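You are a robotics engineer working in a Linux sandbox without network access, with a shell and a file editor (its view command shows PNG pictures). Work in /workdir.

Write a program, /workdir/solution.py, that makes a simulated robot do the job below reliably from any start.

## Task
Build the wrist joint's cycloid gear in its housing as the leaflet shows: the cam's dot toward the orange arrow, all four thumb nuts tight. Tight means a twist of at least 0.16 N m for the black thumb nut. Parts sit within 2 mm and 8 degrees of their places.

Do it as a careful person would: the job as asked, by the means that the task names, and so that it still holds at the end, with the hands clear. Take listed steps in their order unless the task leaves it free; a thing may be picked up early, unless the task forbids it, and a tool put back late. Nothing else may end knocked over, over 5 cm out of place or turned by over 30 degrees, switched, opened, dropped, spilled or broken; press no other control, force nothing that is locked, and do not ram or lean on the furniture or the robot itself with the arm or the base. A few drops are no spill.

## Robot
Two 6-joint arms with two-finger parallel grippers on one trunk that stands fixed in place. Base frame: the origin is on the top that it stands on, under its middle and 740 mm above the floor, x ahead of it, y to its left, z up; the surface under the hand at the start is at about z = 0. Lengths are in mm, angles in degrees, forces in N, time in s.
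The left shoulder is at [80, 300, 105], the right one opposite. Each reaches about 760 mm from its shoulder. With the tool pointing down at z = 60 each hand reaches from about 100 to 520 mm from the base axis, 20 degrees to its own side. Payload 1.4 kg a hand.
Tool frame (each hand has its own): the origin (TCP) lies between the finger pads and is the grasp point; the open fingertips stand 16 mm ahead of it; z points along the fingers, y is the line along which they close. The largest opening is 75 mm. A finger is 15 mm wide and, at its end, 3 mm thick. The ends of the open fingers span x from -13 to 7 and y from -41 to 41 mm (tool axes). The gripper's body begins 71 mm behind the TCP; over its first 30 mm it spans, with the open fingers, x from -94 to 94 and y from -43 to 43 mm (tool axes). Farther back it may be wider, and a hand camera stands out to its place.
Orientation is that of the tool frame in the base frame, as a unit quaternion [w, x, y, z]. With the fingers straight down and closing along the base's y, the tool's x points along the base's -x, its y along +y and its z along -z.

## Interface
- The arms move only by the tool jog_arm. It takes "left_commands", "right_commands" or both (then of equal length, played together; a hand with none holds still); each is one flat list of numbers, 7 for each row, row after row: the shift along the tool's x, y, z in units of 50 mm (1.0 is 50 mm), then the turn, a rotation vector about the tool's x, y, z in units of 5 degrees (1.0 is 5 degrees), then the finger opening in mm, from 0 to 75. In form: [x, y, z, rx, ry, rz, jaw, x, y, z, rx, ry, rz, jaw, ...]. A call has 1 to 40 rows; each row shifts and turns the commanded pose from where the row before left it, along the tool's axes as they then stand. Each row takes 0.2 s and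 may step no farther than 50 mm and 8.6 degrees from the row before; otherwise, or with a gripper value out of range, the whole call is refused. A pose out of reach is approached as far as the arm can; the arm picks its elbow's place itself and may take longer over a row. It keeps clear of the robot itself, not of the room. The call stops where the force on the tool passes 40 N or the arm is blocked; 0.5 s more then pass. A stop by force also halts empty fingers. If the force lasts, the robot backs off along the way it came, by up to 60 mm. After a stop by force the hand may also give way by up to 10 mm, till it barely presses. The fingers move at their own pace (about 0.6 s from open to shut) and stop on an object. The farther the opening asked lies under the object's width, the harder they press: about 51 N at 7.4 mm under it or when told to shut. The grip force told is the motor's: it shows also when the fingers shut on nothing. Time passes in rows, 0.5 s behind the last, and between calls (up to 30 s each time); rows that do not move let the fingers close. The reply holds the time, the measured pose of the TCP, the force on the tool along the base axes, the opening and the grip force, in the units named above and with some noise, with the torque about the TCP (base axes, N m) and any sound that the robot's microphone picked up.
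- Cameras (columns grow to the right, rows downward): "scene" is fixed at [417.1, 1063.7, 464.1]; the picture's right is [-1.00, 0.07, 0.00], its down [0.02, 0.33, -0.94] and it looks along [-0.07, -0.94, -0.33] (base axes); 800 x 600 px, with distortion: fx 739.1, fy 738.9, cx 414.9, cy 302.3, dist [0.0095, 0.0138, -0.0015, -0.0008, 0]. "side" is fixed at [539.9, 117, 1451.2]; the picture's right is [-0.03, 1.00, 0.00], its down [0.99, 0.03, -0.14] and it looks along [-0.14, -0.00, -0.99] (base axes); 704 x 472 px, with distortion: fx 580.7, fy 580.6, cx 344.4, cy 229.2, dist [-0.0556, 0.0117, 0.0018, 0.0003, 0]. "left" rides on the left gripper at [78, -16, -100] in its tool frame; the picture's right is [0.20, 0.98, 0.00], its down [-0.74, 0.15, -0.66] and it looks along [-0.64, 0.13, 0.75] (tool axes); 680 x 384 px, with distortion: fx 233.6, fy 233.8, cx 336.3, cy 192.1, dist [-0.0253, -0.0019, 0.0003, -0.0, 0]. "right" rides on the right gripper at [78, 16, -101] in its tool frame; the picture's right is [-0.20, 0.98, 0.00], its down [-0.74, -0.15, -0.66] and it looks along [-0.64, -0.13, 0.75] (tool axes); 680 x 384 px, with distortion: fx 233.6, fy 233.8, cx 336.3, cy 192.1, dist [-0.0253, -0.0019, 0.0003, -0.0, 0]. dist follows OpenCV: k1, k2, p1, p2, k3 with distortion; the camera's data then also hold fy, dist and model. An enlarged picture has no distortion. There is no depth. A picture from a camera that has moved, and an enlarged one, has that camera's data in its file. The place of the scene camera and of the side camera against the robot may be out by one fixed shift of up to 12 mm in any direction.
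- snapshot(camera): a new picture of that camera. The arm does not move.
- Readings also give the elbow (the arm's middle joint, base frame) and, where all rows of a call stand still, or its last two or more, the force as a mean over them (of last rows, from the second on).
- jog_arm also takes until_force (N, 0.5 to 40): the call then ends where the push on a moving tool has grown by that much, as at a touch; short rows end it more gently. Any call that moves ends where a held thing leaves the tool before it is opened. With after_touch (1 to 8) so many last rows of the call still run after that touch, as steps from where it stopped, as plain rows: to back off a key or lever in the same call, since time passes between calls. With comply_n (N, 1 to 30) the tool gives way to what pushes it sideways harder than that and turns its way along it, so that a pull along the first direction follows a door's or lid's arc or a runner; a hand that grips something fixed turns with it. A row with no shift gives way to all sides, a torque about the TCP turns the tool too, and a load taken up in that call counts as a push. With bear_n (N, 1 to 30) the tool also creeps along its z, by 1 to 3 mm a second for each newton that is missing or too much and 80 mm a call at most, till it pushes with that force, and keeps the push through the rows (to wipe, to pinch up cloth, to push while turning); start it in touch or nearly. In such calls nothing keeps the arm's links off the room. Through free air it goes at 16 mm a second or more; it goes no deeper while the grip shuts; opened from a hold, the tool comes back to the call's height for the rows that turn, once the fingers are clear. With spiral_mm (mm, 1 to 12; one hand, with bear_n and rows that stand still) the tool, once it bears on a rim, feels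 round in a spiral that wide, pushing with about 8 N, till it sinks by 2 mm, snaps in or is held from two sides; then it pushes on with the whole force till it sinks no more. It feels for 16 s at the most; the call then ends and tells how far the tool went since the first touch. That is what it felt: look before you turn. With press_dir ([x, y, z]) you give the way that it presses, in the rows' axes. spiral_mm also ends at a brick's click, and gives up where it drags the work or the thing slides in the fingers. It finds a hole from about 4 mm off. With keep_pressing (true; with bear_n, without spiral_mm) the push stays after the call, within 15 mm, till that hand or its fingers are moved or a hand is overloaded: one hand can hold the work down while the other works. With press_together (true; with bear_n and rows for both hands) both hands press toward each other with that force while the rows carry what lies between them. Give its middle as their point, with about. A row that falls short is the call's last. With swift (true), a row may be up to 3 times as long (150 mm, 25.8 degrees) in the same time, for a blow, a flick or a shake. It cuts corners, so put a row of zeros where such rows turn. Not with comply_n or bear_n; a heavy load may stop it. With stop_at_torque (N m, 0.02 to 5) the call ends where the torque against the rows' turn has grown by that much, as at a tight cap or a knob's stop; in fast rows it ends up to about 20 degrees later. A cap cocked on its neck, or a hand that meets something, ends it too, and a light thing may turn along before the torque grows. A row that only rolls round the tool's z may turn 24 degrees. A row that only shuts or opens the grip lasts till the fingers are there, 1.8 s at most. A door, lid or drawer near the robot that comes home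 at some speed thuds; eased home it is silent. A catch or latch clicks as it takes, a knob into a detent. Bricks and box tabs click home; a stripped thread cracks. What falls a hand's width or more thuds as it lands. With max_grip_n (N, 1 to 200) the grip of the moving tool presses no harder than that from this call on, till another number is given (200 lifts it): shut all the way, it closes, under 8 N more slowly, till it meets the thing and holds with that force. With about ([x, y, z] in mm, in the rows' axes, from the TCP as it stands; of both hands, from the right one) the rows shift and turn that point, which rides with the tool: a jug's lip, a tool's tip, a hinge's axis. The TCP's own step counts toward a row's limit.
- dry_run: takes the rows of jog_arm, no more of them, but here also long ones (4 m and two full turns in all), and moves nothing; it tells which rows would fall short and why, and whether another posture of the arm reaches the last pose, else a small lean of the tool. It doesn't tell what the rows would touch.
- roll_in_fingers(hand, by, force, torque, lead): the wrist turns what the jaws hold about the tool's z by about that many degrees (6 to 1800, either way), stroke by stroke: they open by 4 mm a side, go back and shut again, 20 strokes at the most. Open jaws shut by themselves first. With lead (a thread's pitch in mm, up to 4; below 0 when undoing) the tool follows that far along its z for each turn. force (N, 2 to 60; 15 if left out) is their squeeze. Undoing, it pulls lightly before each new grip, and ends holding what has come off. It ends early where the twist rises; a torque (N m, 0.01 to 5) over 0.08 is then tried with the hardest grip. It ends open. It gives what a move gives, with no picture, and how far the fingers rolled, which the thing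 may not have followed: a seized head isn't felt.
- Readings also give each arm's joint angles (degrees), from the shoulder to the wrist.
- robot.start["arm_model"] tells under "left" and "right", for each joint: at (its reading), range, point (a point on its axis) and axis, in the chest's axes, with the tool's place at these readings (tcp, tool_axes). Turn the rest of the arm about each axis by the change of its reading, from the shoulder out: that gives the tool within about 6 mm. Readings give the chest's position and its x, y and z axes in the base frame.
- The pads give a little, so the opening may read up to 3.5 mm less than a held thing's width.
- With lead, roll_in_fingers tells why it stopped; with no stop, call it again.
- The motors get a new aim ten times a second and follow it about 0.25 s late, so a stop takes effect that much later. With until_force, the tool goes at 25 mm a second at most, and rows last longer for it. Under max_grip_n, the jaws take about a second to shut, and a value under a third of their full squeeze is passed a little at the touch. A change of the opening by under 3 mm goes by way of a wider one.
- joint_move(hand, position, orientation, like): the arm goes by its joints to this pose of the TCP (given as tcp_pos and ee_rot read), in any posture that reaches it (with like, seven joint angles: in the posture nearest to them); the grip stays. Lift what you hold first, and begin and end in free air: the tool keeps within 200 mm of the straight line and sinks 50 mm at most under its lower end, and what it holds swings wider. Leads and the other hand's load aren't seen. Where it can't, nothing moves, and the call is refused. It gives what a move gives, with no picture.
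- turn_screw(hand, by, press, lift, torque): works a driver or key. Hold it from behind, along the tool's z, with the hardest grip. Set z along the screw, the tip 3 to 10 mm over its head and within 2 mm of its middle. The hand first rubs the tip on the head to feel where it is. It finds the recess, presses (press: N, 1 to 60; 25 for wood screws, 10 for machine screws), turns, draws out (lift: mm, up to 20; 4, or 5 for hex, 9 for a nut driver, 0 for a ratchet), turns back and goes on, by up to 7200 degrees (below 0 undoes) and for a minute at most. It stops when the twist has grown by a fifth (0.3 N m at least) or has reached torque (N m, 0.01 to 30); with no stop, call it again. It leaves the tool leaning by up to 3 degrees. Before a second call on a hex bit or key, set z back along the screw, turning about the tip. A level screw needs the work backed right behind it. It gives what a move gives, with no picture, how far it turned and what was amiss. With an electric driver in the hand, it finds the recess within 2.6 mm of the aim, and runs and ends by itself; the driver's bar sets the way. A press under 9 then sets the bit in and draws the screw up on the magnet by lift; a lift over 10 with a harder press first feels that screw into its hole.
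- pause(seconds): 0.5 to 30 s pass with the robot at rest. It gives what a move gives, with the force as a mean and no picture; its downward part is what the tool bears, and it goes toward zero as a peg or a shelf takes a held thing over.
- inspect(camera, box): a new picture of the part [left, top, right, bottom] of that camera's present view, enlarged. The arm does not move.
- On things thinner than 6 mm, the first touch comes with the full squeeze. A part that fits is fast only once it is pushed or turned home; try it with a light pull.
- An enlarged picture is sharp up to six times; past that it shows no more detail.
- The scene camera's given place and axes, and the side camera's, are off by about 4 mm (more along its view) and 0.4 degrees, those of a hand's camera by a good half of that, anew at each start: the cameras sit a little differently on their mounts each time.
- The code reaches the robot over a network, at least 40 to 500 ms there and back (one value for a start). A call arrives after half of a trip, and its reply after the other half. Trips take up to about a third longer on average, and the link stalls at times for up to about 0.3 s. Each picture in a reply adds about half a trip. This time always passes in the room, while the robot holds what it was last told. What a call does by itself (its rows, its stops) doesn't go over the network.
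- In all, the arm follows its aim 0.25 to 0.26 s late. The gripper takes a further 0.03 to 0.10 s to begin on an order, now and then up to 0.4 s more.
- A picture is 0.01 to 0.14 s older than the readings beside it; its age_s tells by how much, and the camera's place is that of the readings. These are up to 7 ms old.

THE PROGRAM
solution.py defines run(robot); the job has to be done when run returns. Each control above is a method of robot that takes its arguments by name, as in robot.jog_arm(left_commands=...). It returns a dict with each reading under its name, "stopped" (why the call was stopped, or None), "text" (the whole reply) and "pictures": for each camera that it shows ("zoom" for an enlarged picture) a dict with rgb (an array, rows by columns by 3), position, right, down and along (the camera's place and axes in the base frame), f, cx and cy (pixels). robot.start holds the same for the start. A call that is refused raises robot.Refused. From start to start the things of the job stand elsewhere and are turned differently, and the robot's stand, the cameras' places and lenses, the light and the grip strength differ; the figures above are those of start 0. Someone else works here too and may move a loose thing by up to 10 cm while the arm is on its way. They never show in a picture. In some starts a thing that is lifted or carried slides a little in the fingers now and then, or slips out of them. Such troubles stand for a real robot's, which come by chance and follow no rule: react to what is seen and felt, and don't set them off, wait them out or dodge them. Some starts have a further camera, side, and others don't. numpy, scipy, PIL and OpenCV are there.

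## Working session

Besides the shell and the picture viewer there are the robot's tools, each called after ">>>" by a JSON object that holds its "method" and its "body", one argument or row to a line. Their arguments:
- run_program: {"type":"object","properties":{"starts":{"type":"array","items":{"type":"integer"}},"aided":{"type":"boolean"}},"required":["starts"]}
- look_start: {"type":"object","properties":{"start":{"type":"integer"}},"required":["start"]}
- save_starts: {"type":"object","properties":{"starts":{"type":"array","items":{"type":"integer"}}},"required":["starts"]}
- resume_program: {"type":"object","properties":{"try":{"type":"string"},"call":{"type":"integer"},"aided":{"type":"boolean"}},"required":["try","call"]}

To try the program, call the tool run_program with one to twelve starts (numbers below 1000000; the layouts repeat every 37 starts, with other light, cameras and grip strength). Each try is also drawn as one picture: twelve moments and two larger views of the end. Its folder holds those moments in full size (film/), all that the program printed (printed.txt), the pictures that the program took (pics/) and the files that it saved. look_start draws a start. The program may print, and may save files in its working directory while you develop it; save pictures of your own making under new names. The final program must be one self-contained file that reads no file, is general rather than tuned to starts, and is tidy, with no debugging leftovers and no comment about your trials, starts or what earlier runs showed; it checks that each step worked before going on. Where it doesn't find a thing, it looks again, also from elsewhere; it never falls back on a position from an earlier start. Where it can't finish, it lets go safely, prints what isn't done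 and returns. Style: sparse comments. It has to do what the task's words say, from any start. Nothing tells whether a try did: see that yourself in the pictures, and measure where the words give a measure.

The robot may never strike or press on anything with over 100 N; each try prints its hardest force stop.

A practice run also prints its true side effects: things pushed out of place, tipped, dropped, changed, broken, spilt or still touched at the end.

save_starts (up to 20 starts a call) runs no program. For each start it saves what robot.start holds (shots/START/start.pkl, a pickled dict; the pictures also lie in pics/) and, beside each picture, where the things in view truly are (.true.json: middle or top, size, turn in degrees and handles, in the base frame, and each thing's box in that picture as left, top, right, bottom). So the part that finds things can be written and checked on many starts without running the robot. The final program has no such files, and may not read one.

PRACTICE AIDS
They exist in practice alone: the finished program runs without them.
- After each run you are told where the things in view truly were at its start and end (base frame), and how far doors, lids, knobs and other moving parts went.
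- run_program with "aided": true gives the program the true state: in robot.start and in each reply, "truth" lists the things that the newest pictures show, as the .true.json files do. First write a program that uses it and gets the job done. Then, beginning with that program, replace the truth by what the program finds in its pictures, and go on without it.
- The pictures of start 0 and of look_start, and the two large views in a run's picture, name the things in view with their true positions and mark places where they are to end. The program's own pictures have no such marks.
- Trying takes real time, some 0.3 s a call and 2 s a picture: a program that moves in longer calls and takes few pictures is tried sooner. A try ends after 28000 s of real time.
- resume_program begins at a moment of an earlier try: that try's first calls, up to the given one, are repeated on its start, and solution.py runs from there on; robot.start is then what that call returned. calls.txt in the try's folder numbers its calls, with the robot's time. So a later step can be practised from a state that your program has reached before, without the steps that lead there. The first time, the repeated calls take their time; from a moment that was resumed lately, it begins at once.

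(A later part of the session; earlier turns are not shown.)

>>> {"method": "run_program", "body": {
  "starts": [133,22,59,96]
}}

```text
start 133: the program ran to its end; ended at 214 s after 147 calls; force stops 0; side effects: none; picture: runs/030_start133/film.png
truly, at the start (base frame, mm): eccentric cam middle [161.0, 192.0, 9.0], turned 121.0 degrees; bronze roller middle [435.0, -209.0, 8.0], turned 55.0 degrees; bronze roller middle [188.0, 73.0, 8.0], turned -103.0 degrees; bronze roller middle [163.0, -32.0, 8.0], turned 35.0 degrees; bronze roller middle [225.0, -165.0, 8.0], turned 84.0 degrees; bronze roller middle [62.0, -115.0, 8.0], turned 81.0 degrees; bronze roller middle [330.0, -49.0, 8.0], turned 83.0 degrees; bronze roller middle [281.0, -62.0, 8.0], turned 138.0 degrees; bronze roller middle [287.0, -169.0, 8.0], turned 17.0 degrees; cycloid disc middle [261.0, 48.0, 12.0], turned 157.0 degrees; output flange middle [457.0, -91.0, 20.0], turned -164.0 degrees; ball bearing middle [231.0, -269.0, 5.0], turned -161.0 degrees; gear cover middle [516.0, -320.0, 11.0], turned -33.0 degrees; black thumb nut middle [691.0, -267.0, 8.0], turned -57.0 degrees; black thumb nut middle [401.0, -248.0, 8.0], turned -32.0 degrees; black thumb nut middle [404.0, -454.0, 8.0], turned -135.0 degrees
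truly, at the end (base frame, mm): eccentric cam middle [161.0, 192.0, 9.0], turned 121.0 degrees; bronze roller middle [435.0, -209.0, 8.0], turned 55.0 degrees; bronze roller middle [188.0, 73.0, 8.0], turned -103.0 degrees; bronze roller middle [163.0, -32.0, 8.0], turned 35.0 degrees; bronze roller middle [225.0, -165.0, 8.0], turned 84.0 degrees; bronze roller middle [62.0, -115.0, 8.0], turned 81.0 degrees; bronze roller middle [330.0, -49.0, 8.0], turned 83.0 degrees; bronze roller middle [281.0, -62.0, 8.0], turned 138.0 degrees; bronze roller middle [287.0, -169.0, 8.0], turned 17.0 degrees; cycloid disc middle [261.0, 48.0, 12.0], turned 157.0 degrees; output flange middle [457.0, -91.0, 20.0], turned -164.0 degrees; ball bearing middle [231.0, -269.0, 5.0], turned -161.0 degrees; gear cover middle [516.0, -320.0, 11.0], turned -33.0 degrees; black thumb nut middle [691.0, -267.0, 8.0], turned -57.0 degrees; black thumb nut middle [401.0, -248.0, 8.0], turned -32.0 degrees; black thumb nut middle [404.0, -454.0, 8.0], turned -135.0 degrees
Mishap: no free way for the right arm.
Mishap: no free way for the right arm.
Mishap: no free way for the right arm.
Mishap: no free way for the right arm.
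Mishap: no free way for the right arm.
Mishap: no free way for the right arm.
Mishap: no free way for the right arm.
Mishap: no free way for the right arm.
Mishap: no free way for the right arm.
Mishap: no free way for the right arm.
Mishap: no free way for the right arm.
Mishap: no free way for the right arm.
Mishap: no free way for the right arm.
Mishap: no free way for the right arm.
Mishap: no free way for the right arm.
t737/0/inf t745/0/inf t745/0/inf t745/0/inf t745/0/inf t745/0/inf t745/0/inf t745/0/inf t745/0/inf t745/0/inf t745/0/inf t745/0/inf t745/0/inf t745/0/inf t745/0/inf t745/0/inf

start 22: the program ran to its end; ended at 268 s after 142 calls; force stops 0; side effects: none; picture: runs/030_start22/film.png
truly, at the start (base frame, mm): eccentric cam middle [161.0, 192.0, 9.0], turned 121.0 degrees; bronze roller middle [435.0, -209.0, 8.0], turned 55.0 degrees; bronze roller middle [188.0, 73.0, 8.0], turned -103.0 degrees; bronze roller middle [163.0, -32.0, 8.0], turned 35.0 degrees; bronze roller middle [225.0, -165.0, 8.0], turned 84.0 degrees; bronze roller middle [62.0, -115.0, 8.0], turned 81.0 degrees; bronze roller middle [330.0, -49.0, 8.0], turned 83.0 degrees; bronze roller middle [281.0, -62.0, 8.0], turned 138.0 degrees; bronze roller middle [287.0, -169.0, 8.0], turned 17.0 degrees; cycloid disc middle [261.0, 48.0, 12.0], turned 157.0 degrees; output flange middle [457.0, -91.0, 20.0], turned -164.0 degrees; ball bearing middle [231.0, -269.0, 5.0], turned -161.0 degrees; gear cover middle [516.0, -320.0, 11.0], turned -33.0 degrees; black thumb nut middle [691.0, -267.0, 8.0], turned -57.0 degrees; black thumb nut middle [401.0, -248.0, 8.0], turned -32.0 degrees; black thumb nut middle [404.0, -454.0, 8.0], turned -135.0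 degrees
truly, at the end (base frame, mm): eccentric cam middle [161.0, 192.0, 9.0], turned 121.0 degrees; bronze roller middle [435.0, -209.0, 8.0], turned 55.0 degrees; bronze roller middle [188.0, 73.0, 8.0], turned -103.0 degrees; bronze roller middle [163.0, -32.0, 8.0], turned 35.0 degrees; bronze roller middle [225.0, -165.0, 8.0], turned 84.0 degrees; bronze roller middle [62.0, -115.0, 8.0], turned 81.0 degrees; bronze roller middle [330.0, -49.0, 8.0], turned 83.0 degrees; bronze roller middle [281.0, -62.0, 8.0], turned 138.0 degrees; bronze roller middle [287.0, -169.0, 8.0], turned 17.0 degrees; cycloid disc middle [261.0, 48.0, 12.0], turned 157.0 degrees; output flange middle [457.0, -91.0, 20.0], turned -164.0 degrees; ball bearing middle [231.0, -269.0, 5.0], turned -161.0 degrees; gear cover middle [516.0, -320.0, 11.0], turned -33.0 degrees; black thumb nut middle [691.0, -267.0, 8.0], turned -57.0 degrees; black thumb nut middle [401.0, -248.0, 8.0], turned -32.0 degrees; black thumb nut middle [404.0, -454.0, 8.0], turned -135.0 degrees
Mishap: no free way for the right arm.
Mishap: no free way for the right arm.
Mishap: no free way for the right arm.
Mishap: no free way for the right arm.
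Mishap: no free way for the right arm.
Mishap: no free way for the right arm.
Mishap: no free way for the right arm.
Mishap: no free way for the right arm.
Mishap: no free way for the right arm.
Mishap: no free way for the right arm.
Mishap: no free way for the right arm.
Mishap: no free way for the right arm.
Mishap: no free way for the right arm.
Mishap: no free way for the right arm.
Mishap: no free way for the right arm.
t744/0/inf t742/0/inf t742/0/inf t742/0/inf t742/0/inf t742/0/inf t742/0/inf t742/0/inf t742/0/inf t742/0/inf t742/0/inf t742/0/inf t742/0/inf t742/0/inf t742/0/inf t742/0/inf

start 59: the program ran to its end; ended at 539 s after 417 calls; force stops 0; side effects: none; picture: runs/030_start59/film.png
truly, at the start (base frame, mm): eccentric cam middle [161.0, 192.0, 9.0], turned 121.0 degrees; bronze roller middle [435.0, -209.0, 8.0], turned 55.0 degrees; bronze roller middle [188.0, 73.0, 8.0], turned -103.0 degrees; bronze roller middle [163.0, -32.0, 8.0], turned 35.0 degrees; bronze roller middle [225.0, -165.0, 8.0], turned 84.0 degrees; bronze roller middle [62.0, -115.0, 8.0], turned 81.0 degrees; bronze roller middle [330.0, -49.0, 8.0], turned 83.0 degrees; bronze roller middle [281.0, -62.0, 8.0], turned 138.0 degrees; bronze roller middle [287.0, -169.0, 8.0], turned 17.0 degrees; cycloid disc middle [261.0, 48.0, 12.0], turned 157.0 degrees; output flange middle [457.0, -91.0, 20.0], turned -164.0 degrees; ball bearing middle [231.0, -269.0, 5.0], turned -161.0 degrees; gear cover middle [516.0, -320.0, 11.0], turned -33.0 degrees; black thumb nut middle [691.0, -267.0, 8.0], turned -57.0 degrees; black thumb nut middle [401.0, -248.0, 8.0], turned -32.0 degrees; black thumb nut middle [404.0, -454.0, 8.0], turned -135.0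 degrees
truly, at the end (base frame, mm): eccentric cam middle [161.0, 192.0, 9.0], turned 121.0 degrees; bronze roller middle [435.0, -209.0, 8.0], turned 55.0 degrees; bronze roller middle [188.0, 73.0, 8.0], turned -103.0 degrees; bronze roller middle [163.0, -32.0, 8.0], turned 35.0 degrees; bronze roller middle [225.0, -165.0, 8.0], turned 84.0 degrees; bronze roller middle [62.0, -115.0, 8.0], turned 81.0 degrees; bronze roller middle [330.0, -49.0, 8.0], turned 83.0 degrees; bronze roller middle [281.0, -62.0, 8.0], turned 138.0 degrees; bronze roller middle [287.0, -169.0, 8.0], turned 17.0 degrees; cycloid disc middle [261.0, 48.0, 12.0], turned 157.0 degrees; output flange middle [457.0, -91.0, 20.0], turned -164.0 degrees; ball bearing middle [231.0, -269.0, 5.0], turned -161.0 degrees; gear cover middle [516.0, -320.0, 11.0], turned -33.0 degrees; black thumb nut middle [691.0, -267.0, 8.0], turned -57.0 degrees; black thumb nut middle [401.0, -248.0, 8.0], turned -32.0 degrees; black thumb nut middle [404.0, -454.0, 8.0], turned -135.0 degrees
t740/0/inf t738/0/inf t735/90/inf t735/0/inf t727/0/inf t719/0/inf t717/0/inf t708/0/inf t697/0/inf t689/0/inf t667/0/3

start 96: the program ran to its end; ended at 630 s after 483 calls; force stops 0; side effects: none; picture: runs/030_start96/film.png
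truly, at the start (base frame, mm): eccentric cam middle [161.0, 192.0, 9.0], turned 121.0 degrees; bronze roller middle [435.0, -209.0, 8.0], turned 55.0 degrees; bronze roller middle [188.0, 73.0, 8.0], turned -103.0 degrees; bronze roller middle [163.0, -32.0, 8.0], turned 35.0 degrees; bronze roller middle [225.0, -165.0, 8.0], turned 84.0 degrees; bronze roller middle [62.0, -115.0, 8.0], turned 81.0 degrees; bronze roller middle [330.0, -49.0, 8.0], turned 83.0 degrees; bronze roller middle [281.0, -62.0, 8.0], turned 138.0 degrees; bronze roller middle [287.0, -169.0, 8.0], turned 17.0 degrees; cycloid disc middle [261.0, 48.0, 12.0], turned 157.0 degrees; output flange middle [457.0, -91.0, 20.0], turned -164.0 degrees; ball bearing middle [231.0, -269.0, 5.0], turned -161.0 degrees; gear cover middle [516.0, -320.0, 11.0], turned -33.0 degrees; black thumb nut middle [691.0, -267.0, 8.0], turned -57.0 degrees; black thumb nut middle [401.0, -248.0, 8.0], turned -32.0 degrees; black thumb nut middle [404.0, -454.0, 8.0], turned -135.0 degrees
truly, at the end (base frame, mm): eccentric cam middle [161.0, 192.0, 9.0], turned 121.0 degrees; bronze roller middle [435.0, -209.0, 8.0], turned 55.0 degrees; bronze roller middle [188.0, 73.0, 8.0], turned -103.0 degrees; bronze roller middle [163.0, -32.0, 8.0], turned 35.0 degrees; bronze roller middle [225.0, -165.0, 8.0], turned 84.0 degrees; bronze roller middle [62.0, -115.0, 8.0], turned 81.0 degrees; bronze roller middle [330.0, -49.0, 8.0], turned 83.0 degrees; bronze roller middle [281.0, -62.0, 8.0], turned 138.0 degrees; bronze roller middle [287.0, -169.0, 8.0], turned 17.0 degrees; cycloid disc middle [261.0, 48.0, 12.0], turned 157.0 degrees; output flange middle [457.0, -91.0, 20.0], turned -164.0 degrees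; ball bearing middle [231.0, -269.0, 5.0], turned -161.0 degrees; gear cover middle [516.0, -320.0, 11.0], turned -33.0 degrees; black thumb nut middle [691.0, -267.0, 8.0], turned -57.0 degrees; black thumb nut middle [401.0, -248.0, 8.0], turned -32.0 degrees; black thumb nut middle [404.0, -454.0, 8.0], turned -135.0 degrees
Mishap: no free way for the right arm.
Mishap: no free way for the right arm.
Mishap: no free way for the right arm.
Mishap: no free way for the right arm.
Mishap: no free way for the right arm.
t733/0/inf t729/48/inf t727/0/inf none t731/0/inf t737/0/inf t737/0/inf t731/90/inf t732/0/inf t731/90/inf t737/0/inf t737/0/inf t739/0/inf t739/0/inf t739/0/inf t739/0/inf t739/0/inf
```

```bash
cd /workdir && for s in 133 22; do echo == $s; grep -n -E "HARD|PULL|follow|hook|press|pulled|short|TROUBLE|sight|lose|LOSE" runs/030_start$s/log.txt | head -40 | cut -c1-220; done
```

```text
== 133
145: 138.4   71 HARD thumb nut 736.72 inf 10.0
146: 138.4   74 PULL 70.0 9 [ 15.01 -58.26]
149: 154.4   74    follow [ 0.12  0.59 -0.57] [-0.5 -0.1  0.5] [-0.    0.35 -0.02  0.09 -0.16 -0.19]
153: 157.4   74    follow [ 0.16  0.26 -0.96] [-1.5 -0.5  0.5] [ 0.12 -0.1   0.09 -0.11  0.48 -0.19]
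155: 158.9   74    follow [ 0.48 -0.54 -0.89] [0.6 0.3 0.2] [ 0.04 -0.26  0.15  0.12 -0.02 -0.01]
158: 161.3   74    follow [-0.13  0.56 -0.36] [ 1.  -0.2  0.4] [ 0.02 -0.37 -0.13  0.3  -0.   -0.11]
160: 162.6   74    follow [-0.37 -1.05 -1.07] [ 0.1 -0.4  0.8] [ 0.12 -0.36 -0.14  0.01  0.12  0.06]
164: 165.8   74    follow [0.12 0.71 0.87] [ 0.6 -0.3  0. ] [-0.03  0.05  0.27  0.05  0.19 -0.48]
166: 166.6   75 sight thumb nut right  q [ 10.56  67.35  52.61 -13.93  -0.17  71.18] moved [ 0.    0.    0.    1.06  4.51 -1.65] lag [-0.16 -0.09  0.45 -0.34 -0.   -0.12]
171: 171.0   75    follow [ 0.53 -1.05  0.95] [-1.5 -1.   0.7] [ 0.36  0.49  0.3  -0.   -0.62 -0.09]
173: 171.0   75   hook 110.0 [-0.89  1.75 -0.84] [ 10.65  69.7   48.25 -11.63  -6.79  68.42] [-1.5 -1.   0.7] [1.33] 110
175: 172.5   75    follow [ 0.7  -0.77  0.23] [-4.6 -1.   1.5] [ 0.44  0.27  0.56  0.09 -0.52 -0.55]
177: 172.5   75   hook 110.0 [-0.22  0.14 -0.25] [ 10.78  69.95  48.98 -12.78  -6.8   68.99] [-4.6 -1.   1.5] [-0.08] 112
178: 172.5   75   short [0. 0. 0.]
180: 175.2   75   press [ 0.31  1.96 -0.79] [ 2.2 -0.5 -0.3] 113
185: 177.0   76   pulled [ 2.67  1.64 -1.24] [4.6 1.6 0.5] None
190: 180.1   78   pulled [ 4.36 -3.47 -1.89] [-2.2  0.2  1.3] None
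195: 183.2   79   pulled [ 7.28 -8.49 -1.68] [1.7 2.4 0.7] None
200: 186.3   80   pulled [ 10.67 -17.93  -0.74] [2.  0.4 1.2] None
205: 189.1   81   pulled [ 12.51 -25.83  -0.23] [-0.5  1.   0.3] (array([-9.72,  5.98,  1.1 ]), np.float64(48.0))
210: 191.7   82   pulled [ 13.99 -31.67  -0.21] [-0.3  0.5  1.6] None
215: 194.3   83   pulled [ 15.95 -41.45   0.44] [1.4 1.9 0.7] None
224: 201.0   84    follow [ 0.08 -0.34  3.78] [-1.   0.  -0.7] [ 0.14 -0.11 -0.19 -0.13  0.02 -0.02]
228: 204.0   84    follow [ 0.27 -0.13  1.4 ] [2.4 0.5 0.5] [-0.09  0.41 -0.16  0.34  0.25 -0.35]
233: 207.8   84    follow [-0.48 -0.93 -3.32] [1.1 0.4 0.6] [ 0.03 -0.5  -0.2   0.12  0.07  0.16]
236: 210.0   84    follow [-0.2   0.07 -0.58] [ 0.2  0.5 -0.5] [-0.15 -0.5  -0.57  0.61 -0.26 -0.08]
239: 212.3   84    follow [ 0.03 -0.11  1.34] [ 0.  -0.6 -0.2] [-0.11 -0.23 -0.01 -0.01  0.06 -0.01]
242: 214.4   84    follow [ 0.53  0.28 -0.72] [-1.3  0.3 -0.6] [-0.14 -0.78  0.3  -0.17  0.08  0.05]
243: 214.4   85 HARD thumb nut 744.83 inf 10.0
244: 214.4   86 PULL 70.0 3 [-27.03 -13.02]
245: 214.4   89 TROUBLE no free way for the right arm
246: 214.4   89 HARD thumb nut 744.83 inf 10.0
247: 214.4   91 PULL 70.0 3 [-27.03 -13.02]
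248: 214.4   94 TROUBLE no free way for the right arm
249: 214.4   94 HARD thumb nut 744.83 inf 10.0
250: 214.4   96 PULL 70.0 3 [-27.03 -13.02]
251: 214.4   98 TROUBLE no free way for the right arm
252: 214.4   98 HARD thumb nut 744.83 inf 10.0
253: 214.4  100 PULL 70.0 3 [-27.03 -13.02]
254: 214.4  103 TROUBLE no free way for the right arm
== 22
122: 185.7   65 HARD thumb nut 744.46 inf 10.0
123: 185.7   67 PULL 73.0 9 [ 14.82 -55.06]
127: 200.1   67    follow [ 0.14  0.17 -0.61] [-1.1 -1.2 -0.7] [-0.04  0.03 -0.42  0.62 -0.23 -0.22]
130: 202.9   67    follow [0.77 0.39 1.56] [-1.7 -0.2  0.2] [ 0.15 -0.12  0.36 -0.42  0.25 -0.06]
134: 206.7   67    follow [-0.39  0.27 -0.52] [ 0.9  0.5 -0.1] [ 0.1  -0.11 -0.84  0.48 -0.03 -0.11]
136: 208.3   67    follow [-0.32 -0.21 -0.16] [-4.1 -0.8  0.7] [ 0.11 -0.03 -0.91  0.33 -0.03 -0.08]
141: 213.3   67    follow [ 0.95 -0.11 -0.12] [ 2.6  0.1 -0.3] [ 0.12 -0.18  0.56  0.25  0.04  0.07]
145: 217.3   67    follow [-0.2   0.66 -0.29] [-1.   0.   0.1] [ 0.02  0.31  0.2  -0.38 -0.02 -0.18]
147: 218.4   68 sight thumb nut right  q [  9.81  66.37  56.12 -19.19  -4.92  62.17] moved [ 0.    0.    0.   -3.36 -2.35  0.34] lag [ 0.05 -0.04  0.18 -0.13  0.3  -0.03]
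149: 221.7   68    follow [ 1.14 -0.61  0.51] [-1.1 -0.9 -0.1] [-0.14  0.12 -0.22  0.38 -0.89 -0.33]
151: 221.7   68   hook 107.0 [0.07 0.54 0.12] [  9.62  66.62  55.42 -18.73 -10.92  60.05] [-1.1 -0.9 -0.1] [3.03] 88
154: 225.3   68    follow [0.47 0.05 0.17] [-1.7 -0.3 -0.7] [-0.09  0.33 -0.39  0.88 -0.68 -0.24]
156: 225.3   68   hook 107.0 [-0.15  0.22 -0.38] [  9.47  67.29  54.91 -18.77 -12.14  59.77] [-1.7 -0.3 -0.7] [3.6] 90
157: 225.3   68   short [0. 0. 0.]
159: 229.6   68   press [ 0.34  1.56 -1.15] [ 4.6  1.1 -0.8] 91
164: 232.2   69   pulled [ 2.36 -2.63 -0.87] [1.5 1.  1. ] (array([ 4.09,  7.16, 10.81]), np.float64(90.0))
169: 235.9   70   pulled [ 4.57 -9.67 -0.35] [-2.7 -0.7  1.6] (array([-0.68,  1.12, -0.68]), np.float64(0.0))
174: 239.6   72   pulled [  8.16 -16.47   0.8 ] [1.9 0.5 0.5] (array([-1.42,  2.96, -0.46]), np.float64(0.0))
179: 243.2   73   pulled [ 10.94 -24.79   1.53] [ 4.4  1.3 -0.1] (array([-0.83,  3.31, -0.86]), np.float64(0.0))
184: 246.9   74   pulled [ 12.19 -31.07   1.5 ] [0.1 0.5 0.5] (array([-5.65,  8.89, -0.26]), np.float64(0.0))
189: 254.2   74    follow [-0.25  1.07  1.01] [-5.2 -1.   0.4] [-0.15  0.33 -0.37 -0.17 -0.43 -0.18]
194: 259.2   74    follow [ 0.18 -1.41 -1.68] [ 0.4  1.1 -1.1] [ 0.01 -0.2   0.08  0.15  0.18  0.22]
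196: 260.9   74    follow [-0.22  0.37 -1.58] [ 2.6  0.6 -1.1] [-0.02 -0.33  0.02  0.22  0.17 -0.03]
198: 262.8   74    follow [-0.24  0.41 -1.79] [-0.2  0.   0. ] [-0.03 -0.47 -0.09  0.41  0.25 -0.24]
201: 265.7   74    follow [-0.13 -0.83 -0.57] [-1.4  1.2 -1.7] [-0.04 -0.54 -0.14  0.13  0.08  0.  ]
203: 267.4   74    follow [-0.09 -0.08 -0.5 ] [-2.4 -0.6 -0.7] [-0.06 -0.55 -0.22  0.21 -0.03  0.16]
204: 267.4   74 HARD thumb nut 742.17 inf 10.0
205: 267.4   76 PULL 70.0 3 [-22.23 -20.14]
206: 267.4   78 TROUBLE no free way for the right arm
207: 267.4   78 HARD thumb nut 742.17 inf 10.0
208: 267.4   80 PULL 70.0 3 [-22.23 -20.14]
209: 267.4   82 TROUBLE no free way for the right arm
210: 267.4   83 HARD thumb nut 742.17 inf 10.0
211: 267.4   84 PULL 70.0 3 [-22.23 -20.14]
212: 267.4   86 TROUBLE no free way for the right arm
213: 267.4   87 HARD thumb nut 742.17 inf 10.0
214: 267.4   88 PULL 70.0 3 [-22.23 -20.14]
215: 267.4   90 TROUBLE no free way for the right arm
216: 267.4   90 HARD thumb nut 742.17 inf 10.0
217: 267.4   92 PULL 70.0 3 [-22.23 -20.14]
```

```bash
cd /workdir && for s in 59 96; do echo == $s; grep -n -E "HARD|PULL|hook|press|pulled|short|TROUBLE|lose|LOSE" runs/030_start$s/log.txt | head -64 | cut -c1-200; done
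```

```text
== 59
110: 137.7   60 HARD thumb nut 739.94 inf 10.0
111: 137.7   62 PULL 70.0 9 [ 15.07 -56.96]
134: 167.4   63   hook 110.0 [0.29 2.45 0.24] [  9.6   68.6   52.07 -14.04  -9.89  76.01] [ 4.7 -0.1 -0.1] [2.5] 79
138: 168.7   63   hook 110.0 [-0.28  0.74 -0.96] [  9.69  68.86  51.72 -13.74  -9.84  75.98] [-6.4 -1.9  1.6] [3.33] 81
139: 168.7   63   short [0. 0. 0.]
143: 173.4   63   press [ 0.8   1.41 -0.69] [-1.4 -1.   1.5] 82
148: 175.3   65   pulled [ 2.   -1.57 -0.88] [4.6 1.2 1.3] None
153: 178.5   66   pulled [ 3.16 -6.26 -0.9 ] [-4.5  0.1  1.7] None
158: 181.6   67   pulled [  5.6  -12.97  -0.29] [2.  0.6 1.7] (array([-8.63,  3.57,  1.19]), np.float64(48.0))
163: 184.8   68   pulled [  8.53 -19.25  -0.41] [0.2 0.6 1. ] (array([-0.83, -0.8 ,  3.08]), np.float64(48.0))
165: 187.7   68   pulled [ 10.43 -26.48  -0.38] [-0.8  1.3  1.2] (array([-7.08,  4.66, -1.17]), np.float64(0.0))
191: 206.1   69 HARD thumb nut 737.52 inf 10.0
192: 206.1   73 PULL 70.0 9 [ 13.63 -57.73]
218: 229.9   73   hook 110.0 [ 0.32  0.22 -0.08] [ 10.06  65.63  56.21 -15.47  -0.41  71.11] [-0.5  0.7 -0.3] [1.87] 104
225: 234.2   74   hook 110.0 [-0.17  0.07  0.46] [ 10.06  65.89  57.17 -16.72  -0.72  71.04] [-4.6  0.3  0. ] [3.71] 106
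226: 234.2   74   short [0. 0. 0.]
230: 239.3   74   press [ 1.27  2.03 -1.69] [-1.3 -0.6  1.4] 107
235: 241.3   75   pulled [ 2.9  -4.08 -2.19] [2.  1.7 0.1] None
240: 244.5   76   pulled [  5.63 -10.92  -1.41] [1.2 0.6 0.7] None
245: 247.6   77   pulled [  7.4  -18.22  -0.97] [0.3 0.5 0.1] (array([-0.73, 10.61, 10.06]), np.float64(90.0))
272: 268.6   78 HARD thumb nut 735.31 inf 10.0
273: 268.6   80 PULL 70.0 3 [-22.56 -19.77]
285: 278.3   83 HARD thumb nut 735.32 inf 10.0
286: 278.3   85 PULL 70.0 3 [-16.74 -24.89]
296: 293.4   86   hook 110.0 [-0.02 -1.43  0.84] [   5.03   69.85   47.47   -3.06  -42.48 -106.17] [ 3.7  0.4 -0.1] [7.02] 134
301: 295.7   86   hook 110.0 [-0.69  1.4   0.01] [   4.7    70.7    47.73   -3.87  -43.19 -106.59] [ 0.8  0.4 -0.1] [7.38] 136
302: 295.7   86   short [0. 0. 0.]
306: 300.2   86   press [-0.12  0.84 -1.47] [-1.4  0.4  0.4] 137
308: 302.2   87   pulled [-3.8  -3.2  -0.82] [ 1.3 -0.1  0.3] (array([0.47, 1.24, 0.4 ]), np.float64(0.0))
313: 304.1   88   pulled [ -9.33 -10.69  -0.55] [2.2 0.  0.4] (array([2.55, 4.42, 0.01]), np.float64(0.0))
318: 306.9   89   pulled [-14.36 -19.59  -0.67] [ 3.  -0.7  1.3] (array([ 6.3 , 11.24, -0.01]), np.float64(0.0))
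323: 310.0   90 HARD thumb nut 726.85 inf 10.0
324: 310.0   93 PULL 64.0 3 [-22.87 -19.41]
339: 324.2   95   hook 116.0 [-0.28 -0.11  0.97] [   6.36   66.2    50.01    2.75  -35.26 -106.86] [1.3 0.9 0.9] [-1.24] 156
344: 326.8   96   hook 116.0 [ 0.49 -1.03 -0.47] [   6.3    66.97   49.9     1.92  -35.59 -106.91] [ 0.8 -0.2 -0.2] [-1.46] 158
345: 326.8   96   short [0. 0. 0.]
349: 331.4   96   press [0.51 0.77 1.07] [-0.9  0.1  1.2] 159
351: 333.4   96   pulled [-6.68 -3.89  0.26] [ 4.7  0.7 -1.4] (array([2.09, 0.71, 1.05]), np.float64(0.0))
356: 335.2   98   pulled [-14.21 -10.18   0.46] [1.7 0.4 0.1] (array([5.32, 3.14, 0.39]), np.float64(0.0))
361: 338.5   99 HARD thumb nut 718.88 inf 10.0
362: 338.5  107 PULL 67.0 3 [-27.18 -12.69]
373: 368.1  110   hook 113.0 [0.47 0.65 0.6 ] [   3.3    68.14   43.82   11.33  -48.86 -100.91] [-2.1  0.1  0.8] [4.94] 172
383: 374.3  111   hook 113.0 [ 0.09 -0.75  1.83] [   3.4    68.89   44.73    8.96  -48.89 -100.59] [ 5.2  0.  -0.8] [4.7] 177
384: 374.3  111   short [-4.43 -0.78  0.  ]
387: 380.1  111   press [-0.8   0.3  -2.15] [ 1.5 -0.1 -0.4] 178
389: 382.6  111   pulled [-8.53 -2.96 -2.04] [ 1.5 -0.3  0.1] (array([ 5.73, -0.89,  1.18]), np.float64(0.0))
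394: 384.6  113   pulled [-18.37  -7.55  -4.54] [ 2.2  0.2 -0.1] (array([14.77,  3.05,  1.13]), np.float64(0.0))
396: 387.8  113 HARD thumb nut 716.99 inf 10.0
397: 387.8  115 PULL 61.0 3 [-31.65 -44.98]
410: 397.3  118   hook 119.0 [-0.49  1.94  0.14] [   5.74   63.67   51.79    7.01  -34.67 -108.86] [-0.6 -0.2 -0.1] [-0.56] 192
417: 402.5  118   hook 119.0 [ 0.43 -2.02  1.  ] [   6.1    64.32   53.06    5.02  -34.43 -108.62] [ 0.8  0.2 -0.8] [-3.62] 194
418: 402.5  118   short [0. 0. 0.]
422: 407.3  118   press [ 0.85 -0.36 -2.2 ] [-0.2 -0.1 -0.4] 195
424: 408.9  118   pulled [-3.74 -3.55 -1.49] [ 1.9  1.1 -0.2] (array([0.01, 0.72, 0.42]), np.float64(0.0))
426: 410.6  118   pulled [ -8.31 -11.55  -0.82] [2.3 0.8 1.3] (array([1.5 , 3.29, 0.51]), np.float64(0.0))
428: 412.3  119   pulled [-13.25 -18.64  -0.22] [1.2 0.8 1.6] (array([4.06, 7.52, 0.53]), np.float64(0.0))
430: 414.3  119 HARD thumb nut 707.5 inf 10.0
431: 414.3  122 PULL 61.0 3 [-65.89 -53.7 ]
441: 423.4  124   hook 119.0 [-0.36  1.18 -0.57] [   5.34   61.49   56.17    4.32  -34.22 -108.57] [-4.8 -1.5  0.2] [-0.06] 204
446: 427.1  124   hook 119.0 [-0.05  0.06  0.5 ] [   5.58   62.16   57.52    2.87  -34.04 -108.68] [-4.6  0.3  0.2] [-2.82] 206
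447: 427.1  124   short [0. 0. 0.]
451: 431.4  124   press [1.01 1.12 1.03] [ 2.  -0.5 -0.5] 207
453: 432.9  124   pulled [-5.04 -2.11 -0.25] [3.6 0.6 0.7] (array([ 1.83, -1.07,  0.46]), np.float64(0.0))
458: 434.7  126   pulled [-11.55  -7.89   0.58] [ 0.6  0.1 -0.4] (array([ 5.19,  1.95, -0.08]), np.float64(0.0))
== 96
116: 136.6   62 HARD thumb nut 732.56 inf 10.0
117: 136.6   65 PULL 70.0 9 [ 15.66 -59.42]
143: 170.3   66   hook 110.0 [-0.39  2.15  0.  ] [ 10.48  69.96  47.69 -11.77  -6.84  68.89] [-1.1 -0.8  0.2] [4.52] 85
147: 171.8   66   hook 110.0 [-0.5  1.   0. ] [ 10.49  70.78  47.08 -11.85  -7.41  69.  ] [-1.3 -0.3  0.1] [1.53] 87
148: 171.8   66   short [0. 0. 0.]
152: 176.9   66   press [ 0.19  0.14 -0.82] [-1.9 -1.   0.3] 88
157: 178.8   67   pulled [ 1.29 -2.7  -1.53] [2.2 0.  0.6] (array([-6.5 ,  9.61,  1.11]), np.float64(48.0))
180: 197.4   68 HARD thumb nut 728.99 inf 10.0
181: 197.4   72 PULL 73.0 9 [ 14.57 -60.77]
224: 233.8   73 HARD thumb nut 727.4 inf 10.0
235: 240.8   80 HARD thumb nut 730.97 inf 10.0
236: 240.8   85 PULL 70.0 9 [ 14.93 -58.34]
263: 269.4   86   hook 110.0 [-0.22  0.66  0.  ] [ 10.04  69.22  49.27 -12.18  -9.19  68.  ] [-1.2 -0.6  1.8] [1.51] 109
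267: 270.6   86   hook 110.0 [-0.55  0.77  0.  ] [ 10.11  69.44  49.7  -12.95  -9.12  68.01] [-2.6 -0.6  0.4] [1.73] 111
268: 270.6   86   short [0. 0. 0.]
270: 273.6   86   press [ 1.72  0.5  -2.62] [ 0.3  0.3 -0.1] 112
275: 275.5   88   pulled [ 3.97 -4.78 -1.79] [ 2.2  1.9 -0.2] None
280: 278.7   89   pulled [  6.17 -12.73  -1.76] [-4.2 -0.2  0.9] None
285: 282.1   90   pulled [  9.88 -19.8   -0.71] [-0.5  0.6 -0.3] (array([-6.16,  5.3 , -4.  ]), np.float64(0.0))
308: 299.5   91 HARD thumb nut 737.23 inf 10.0
309: 299.5   95 PULL 70.0 9 [ 14.03 -57.26]
339: 324.3   96   hook 110.0 [-0.37 -1.31  0.  ] [  9.76  66.56  55.1  -15.54  -5.21  69.59] [-2.5 -0.7  0.3] [1.83] 131
343: 325.5   96   hook 110.0 [0.11 0.87 0.  ] [  9.82  66.5   54.85 -15.34  -4.85  69.61] [-1.7 -0.2 -0.6] [2.69] 133
344: 325.5   96   short [0. 0. 0.]
348: 330.0   96   press [ 0.24  0.42 -2.43] [-1.5  0.   0.5] 134
353: 332.1   98   pulled [ 2.61 -4.4  -1.78] [-0.7  0.5  0.2] None
358: 335.4   99   pulled [  4.68 -13.26  -1.37] [-2.4 -0.9  1.3] (array([-3.79,  4.02, -4.  ]), np.float64(0.0))
363: 338.8  101   pulled [  6.77 -19.85  -0.78] [-2.8  0.1  1.6] (array([-4.84,  5.83, -4.  ]), np.float64(0.0))
386: 358.4  102 HARD thumb nut 736.89 inf 10.0
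387: 358.4  109 PULL 70.0 9 [ 13.25 -57.95]
411: 384.4  110   hook 110.0 [-0.3  -0.26  0.  ] [ 10.12  65.58  54.85 -14.68  -0.01  63.49] [-1.4 -0.4  0.7] [5.38] 149
418: 388.4  110   hook 110.0 [0.   1.08 0.  ] [ 10.2   65.61  55.65 -15.6    0.11  63.42] [ 4.4  1.  -0.8] [3.86] 151
419: 388.4  110   short [0. 0. 0.]
423: 392.9  110   press [ 0.03  0.74 -2.35] [ 0.8  0.2 -0.4] 152
428: 394.8  111   pulled [ 3.3  -6.58 -0.88] [5.1 1.3 0.5] (array([-10.9 ,  -2.37,   7.33]), np.float64(90.0))
448: 411.7  111 HARD thumb nut 731.46 inf 10.0
449: 411.7  116 PULL 73.0 9 [ 11.89 -60.88]
487: 444.7  117 HARD thumb nut 731.58 inf 10.0
488: 444.7  122 PULL 70.0 9 [ 13.8  -59.08]
516: 468.6  123   hook 110.0 [ 0.12 -0.66  0.  ] [  9.23  68.17  50.37 -12.39  -3.23  62.27] [ 5.3  1.4 -0.6] [2.94] 166
523: 471.1  125   hook 110.0 [0.08 0.1  0.  ] [  9.24  68.37  50.67 -13.38  -3.19  62.28] [ 2.2 -0.3 -1.3] [2.01] 171
524: 471.1  125   short [0. 0. 0.]
528: 476.5  125   press [ 0.73 -0.96 -1.72] [-0.8  0.1  0.2] 172
533: 478.4  126   pulled [ 2.82 -7.38 -0.58] [1.4 0.9 0.4] (array([-12.17,  -1.93,   7.33]), np.float64(90.0))
553: 495.8  126 HARD thumb nut 730.85 inf 10.0
554: 495.8  127 PULL 73.0 3 [-16.53 -25.03]
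563: 504.6  130 HARD thumb nut 737.21 inf 10.0
564: 504.6  134 PULL 70.0 9 [ 12.73 -58.03]
595: 540.6  136   hook 110.0 [0.05 0.2  0.  ] [ 10.22  65.41  55.59 -15.07   2.63  64.29] [ 1.7  1.1 -0.4] [4.17] 188
605: 545.4  137   hook 110.0 None [ 10.25  66.04  56.48 -16.15   2.65  64.73] [1.4 0.8 0.7] [-3.3] 193
606: 545.4  137   short [0. 0. 0.]
608: 549.5  137   press [1.54 0.14 5.47] [-0.1 -0.4  0.4] 194
613: 551.5  138   pulled [ 2.68 -8.45  1.78] [-3.6 -1.5  1.4] (array([-3.76,  8.99, -4.  ]), np.float64(0.0))
634: 569.3  139 HARD thumb nut 737.13 inf 10.0
635: 569.3  143 PULL 70.0 9 [ 12.82 -58.02]
666: 594.9  145   hook 110.0 [ 0.17 -0.83  0.  ] [ 10.16  65.37  56.33 -15.57   2.42  64.41] [ 2.   1.1 -1.5] [1.04] 204
676: 600.5  146   hook 110.0 [ 0.05 -0.37  0.  ] [ 10.1   65.67  55.95 -15.99   2.33  64.08] [-1.3  0.7 -0.4] [1.38] 209
677: 600.5  146   short [0. 0. 0.]
679: 604.4  146   press [ 0.54  0.18 -2.97] [-1.   0.1  1.3] 210
684: 606.3  148   pulled [ 2.57 -6.22 -1.78] [-2.5  0.3  0.6] None
686: 609.6  148   pulled [  4.6  -10.59  -0.75] [2.1 0.8 1. ] (array([-2.35,  3.52, -4.  ]), np.float64(0.0))
691: 611.7  150   pulled [  7.02 -20.41  -0.09] [ 1.6 -0.2  0.8] (array([-4.02,  7.56, -4.  ]), np.float64(0.0))
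712: 629.7  150 HARD thumb nut 738.84 inf 10.0
713: 629.7  153 PULL 70.0 3 [-22.87 -19.42]
```

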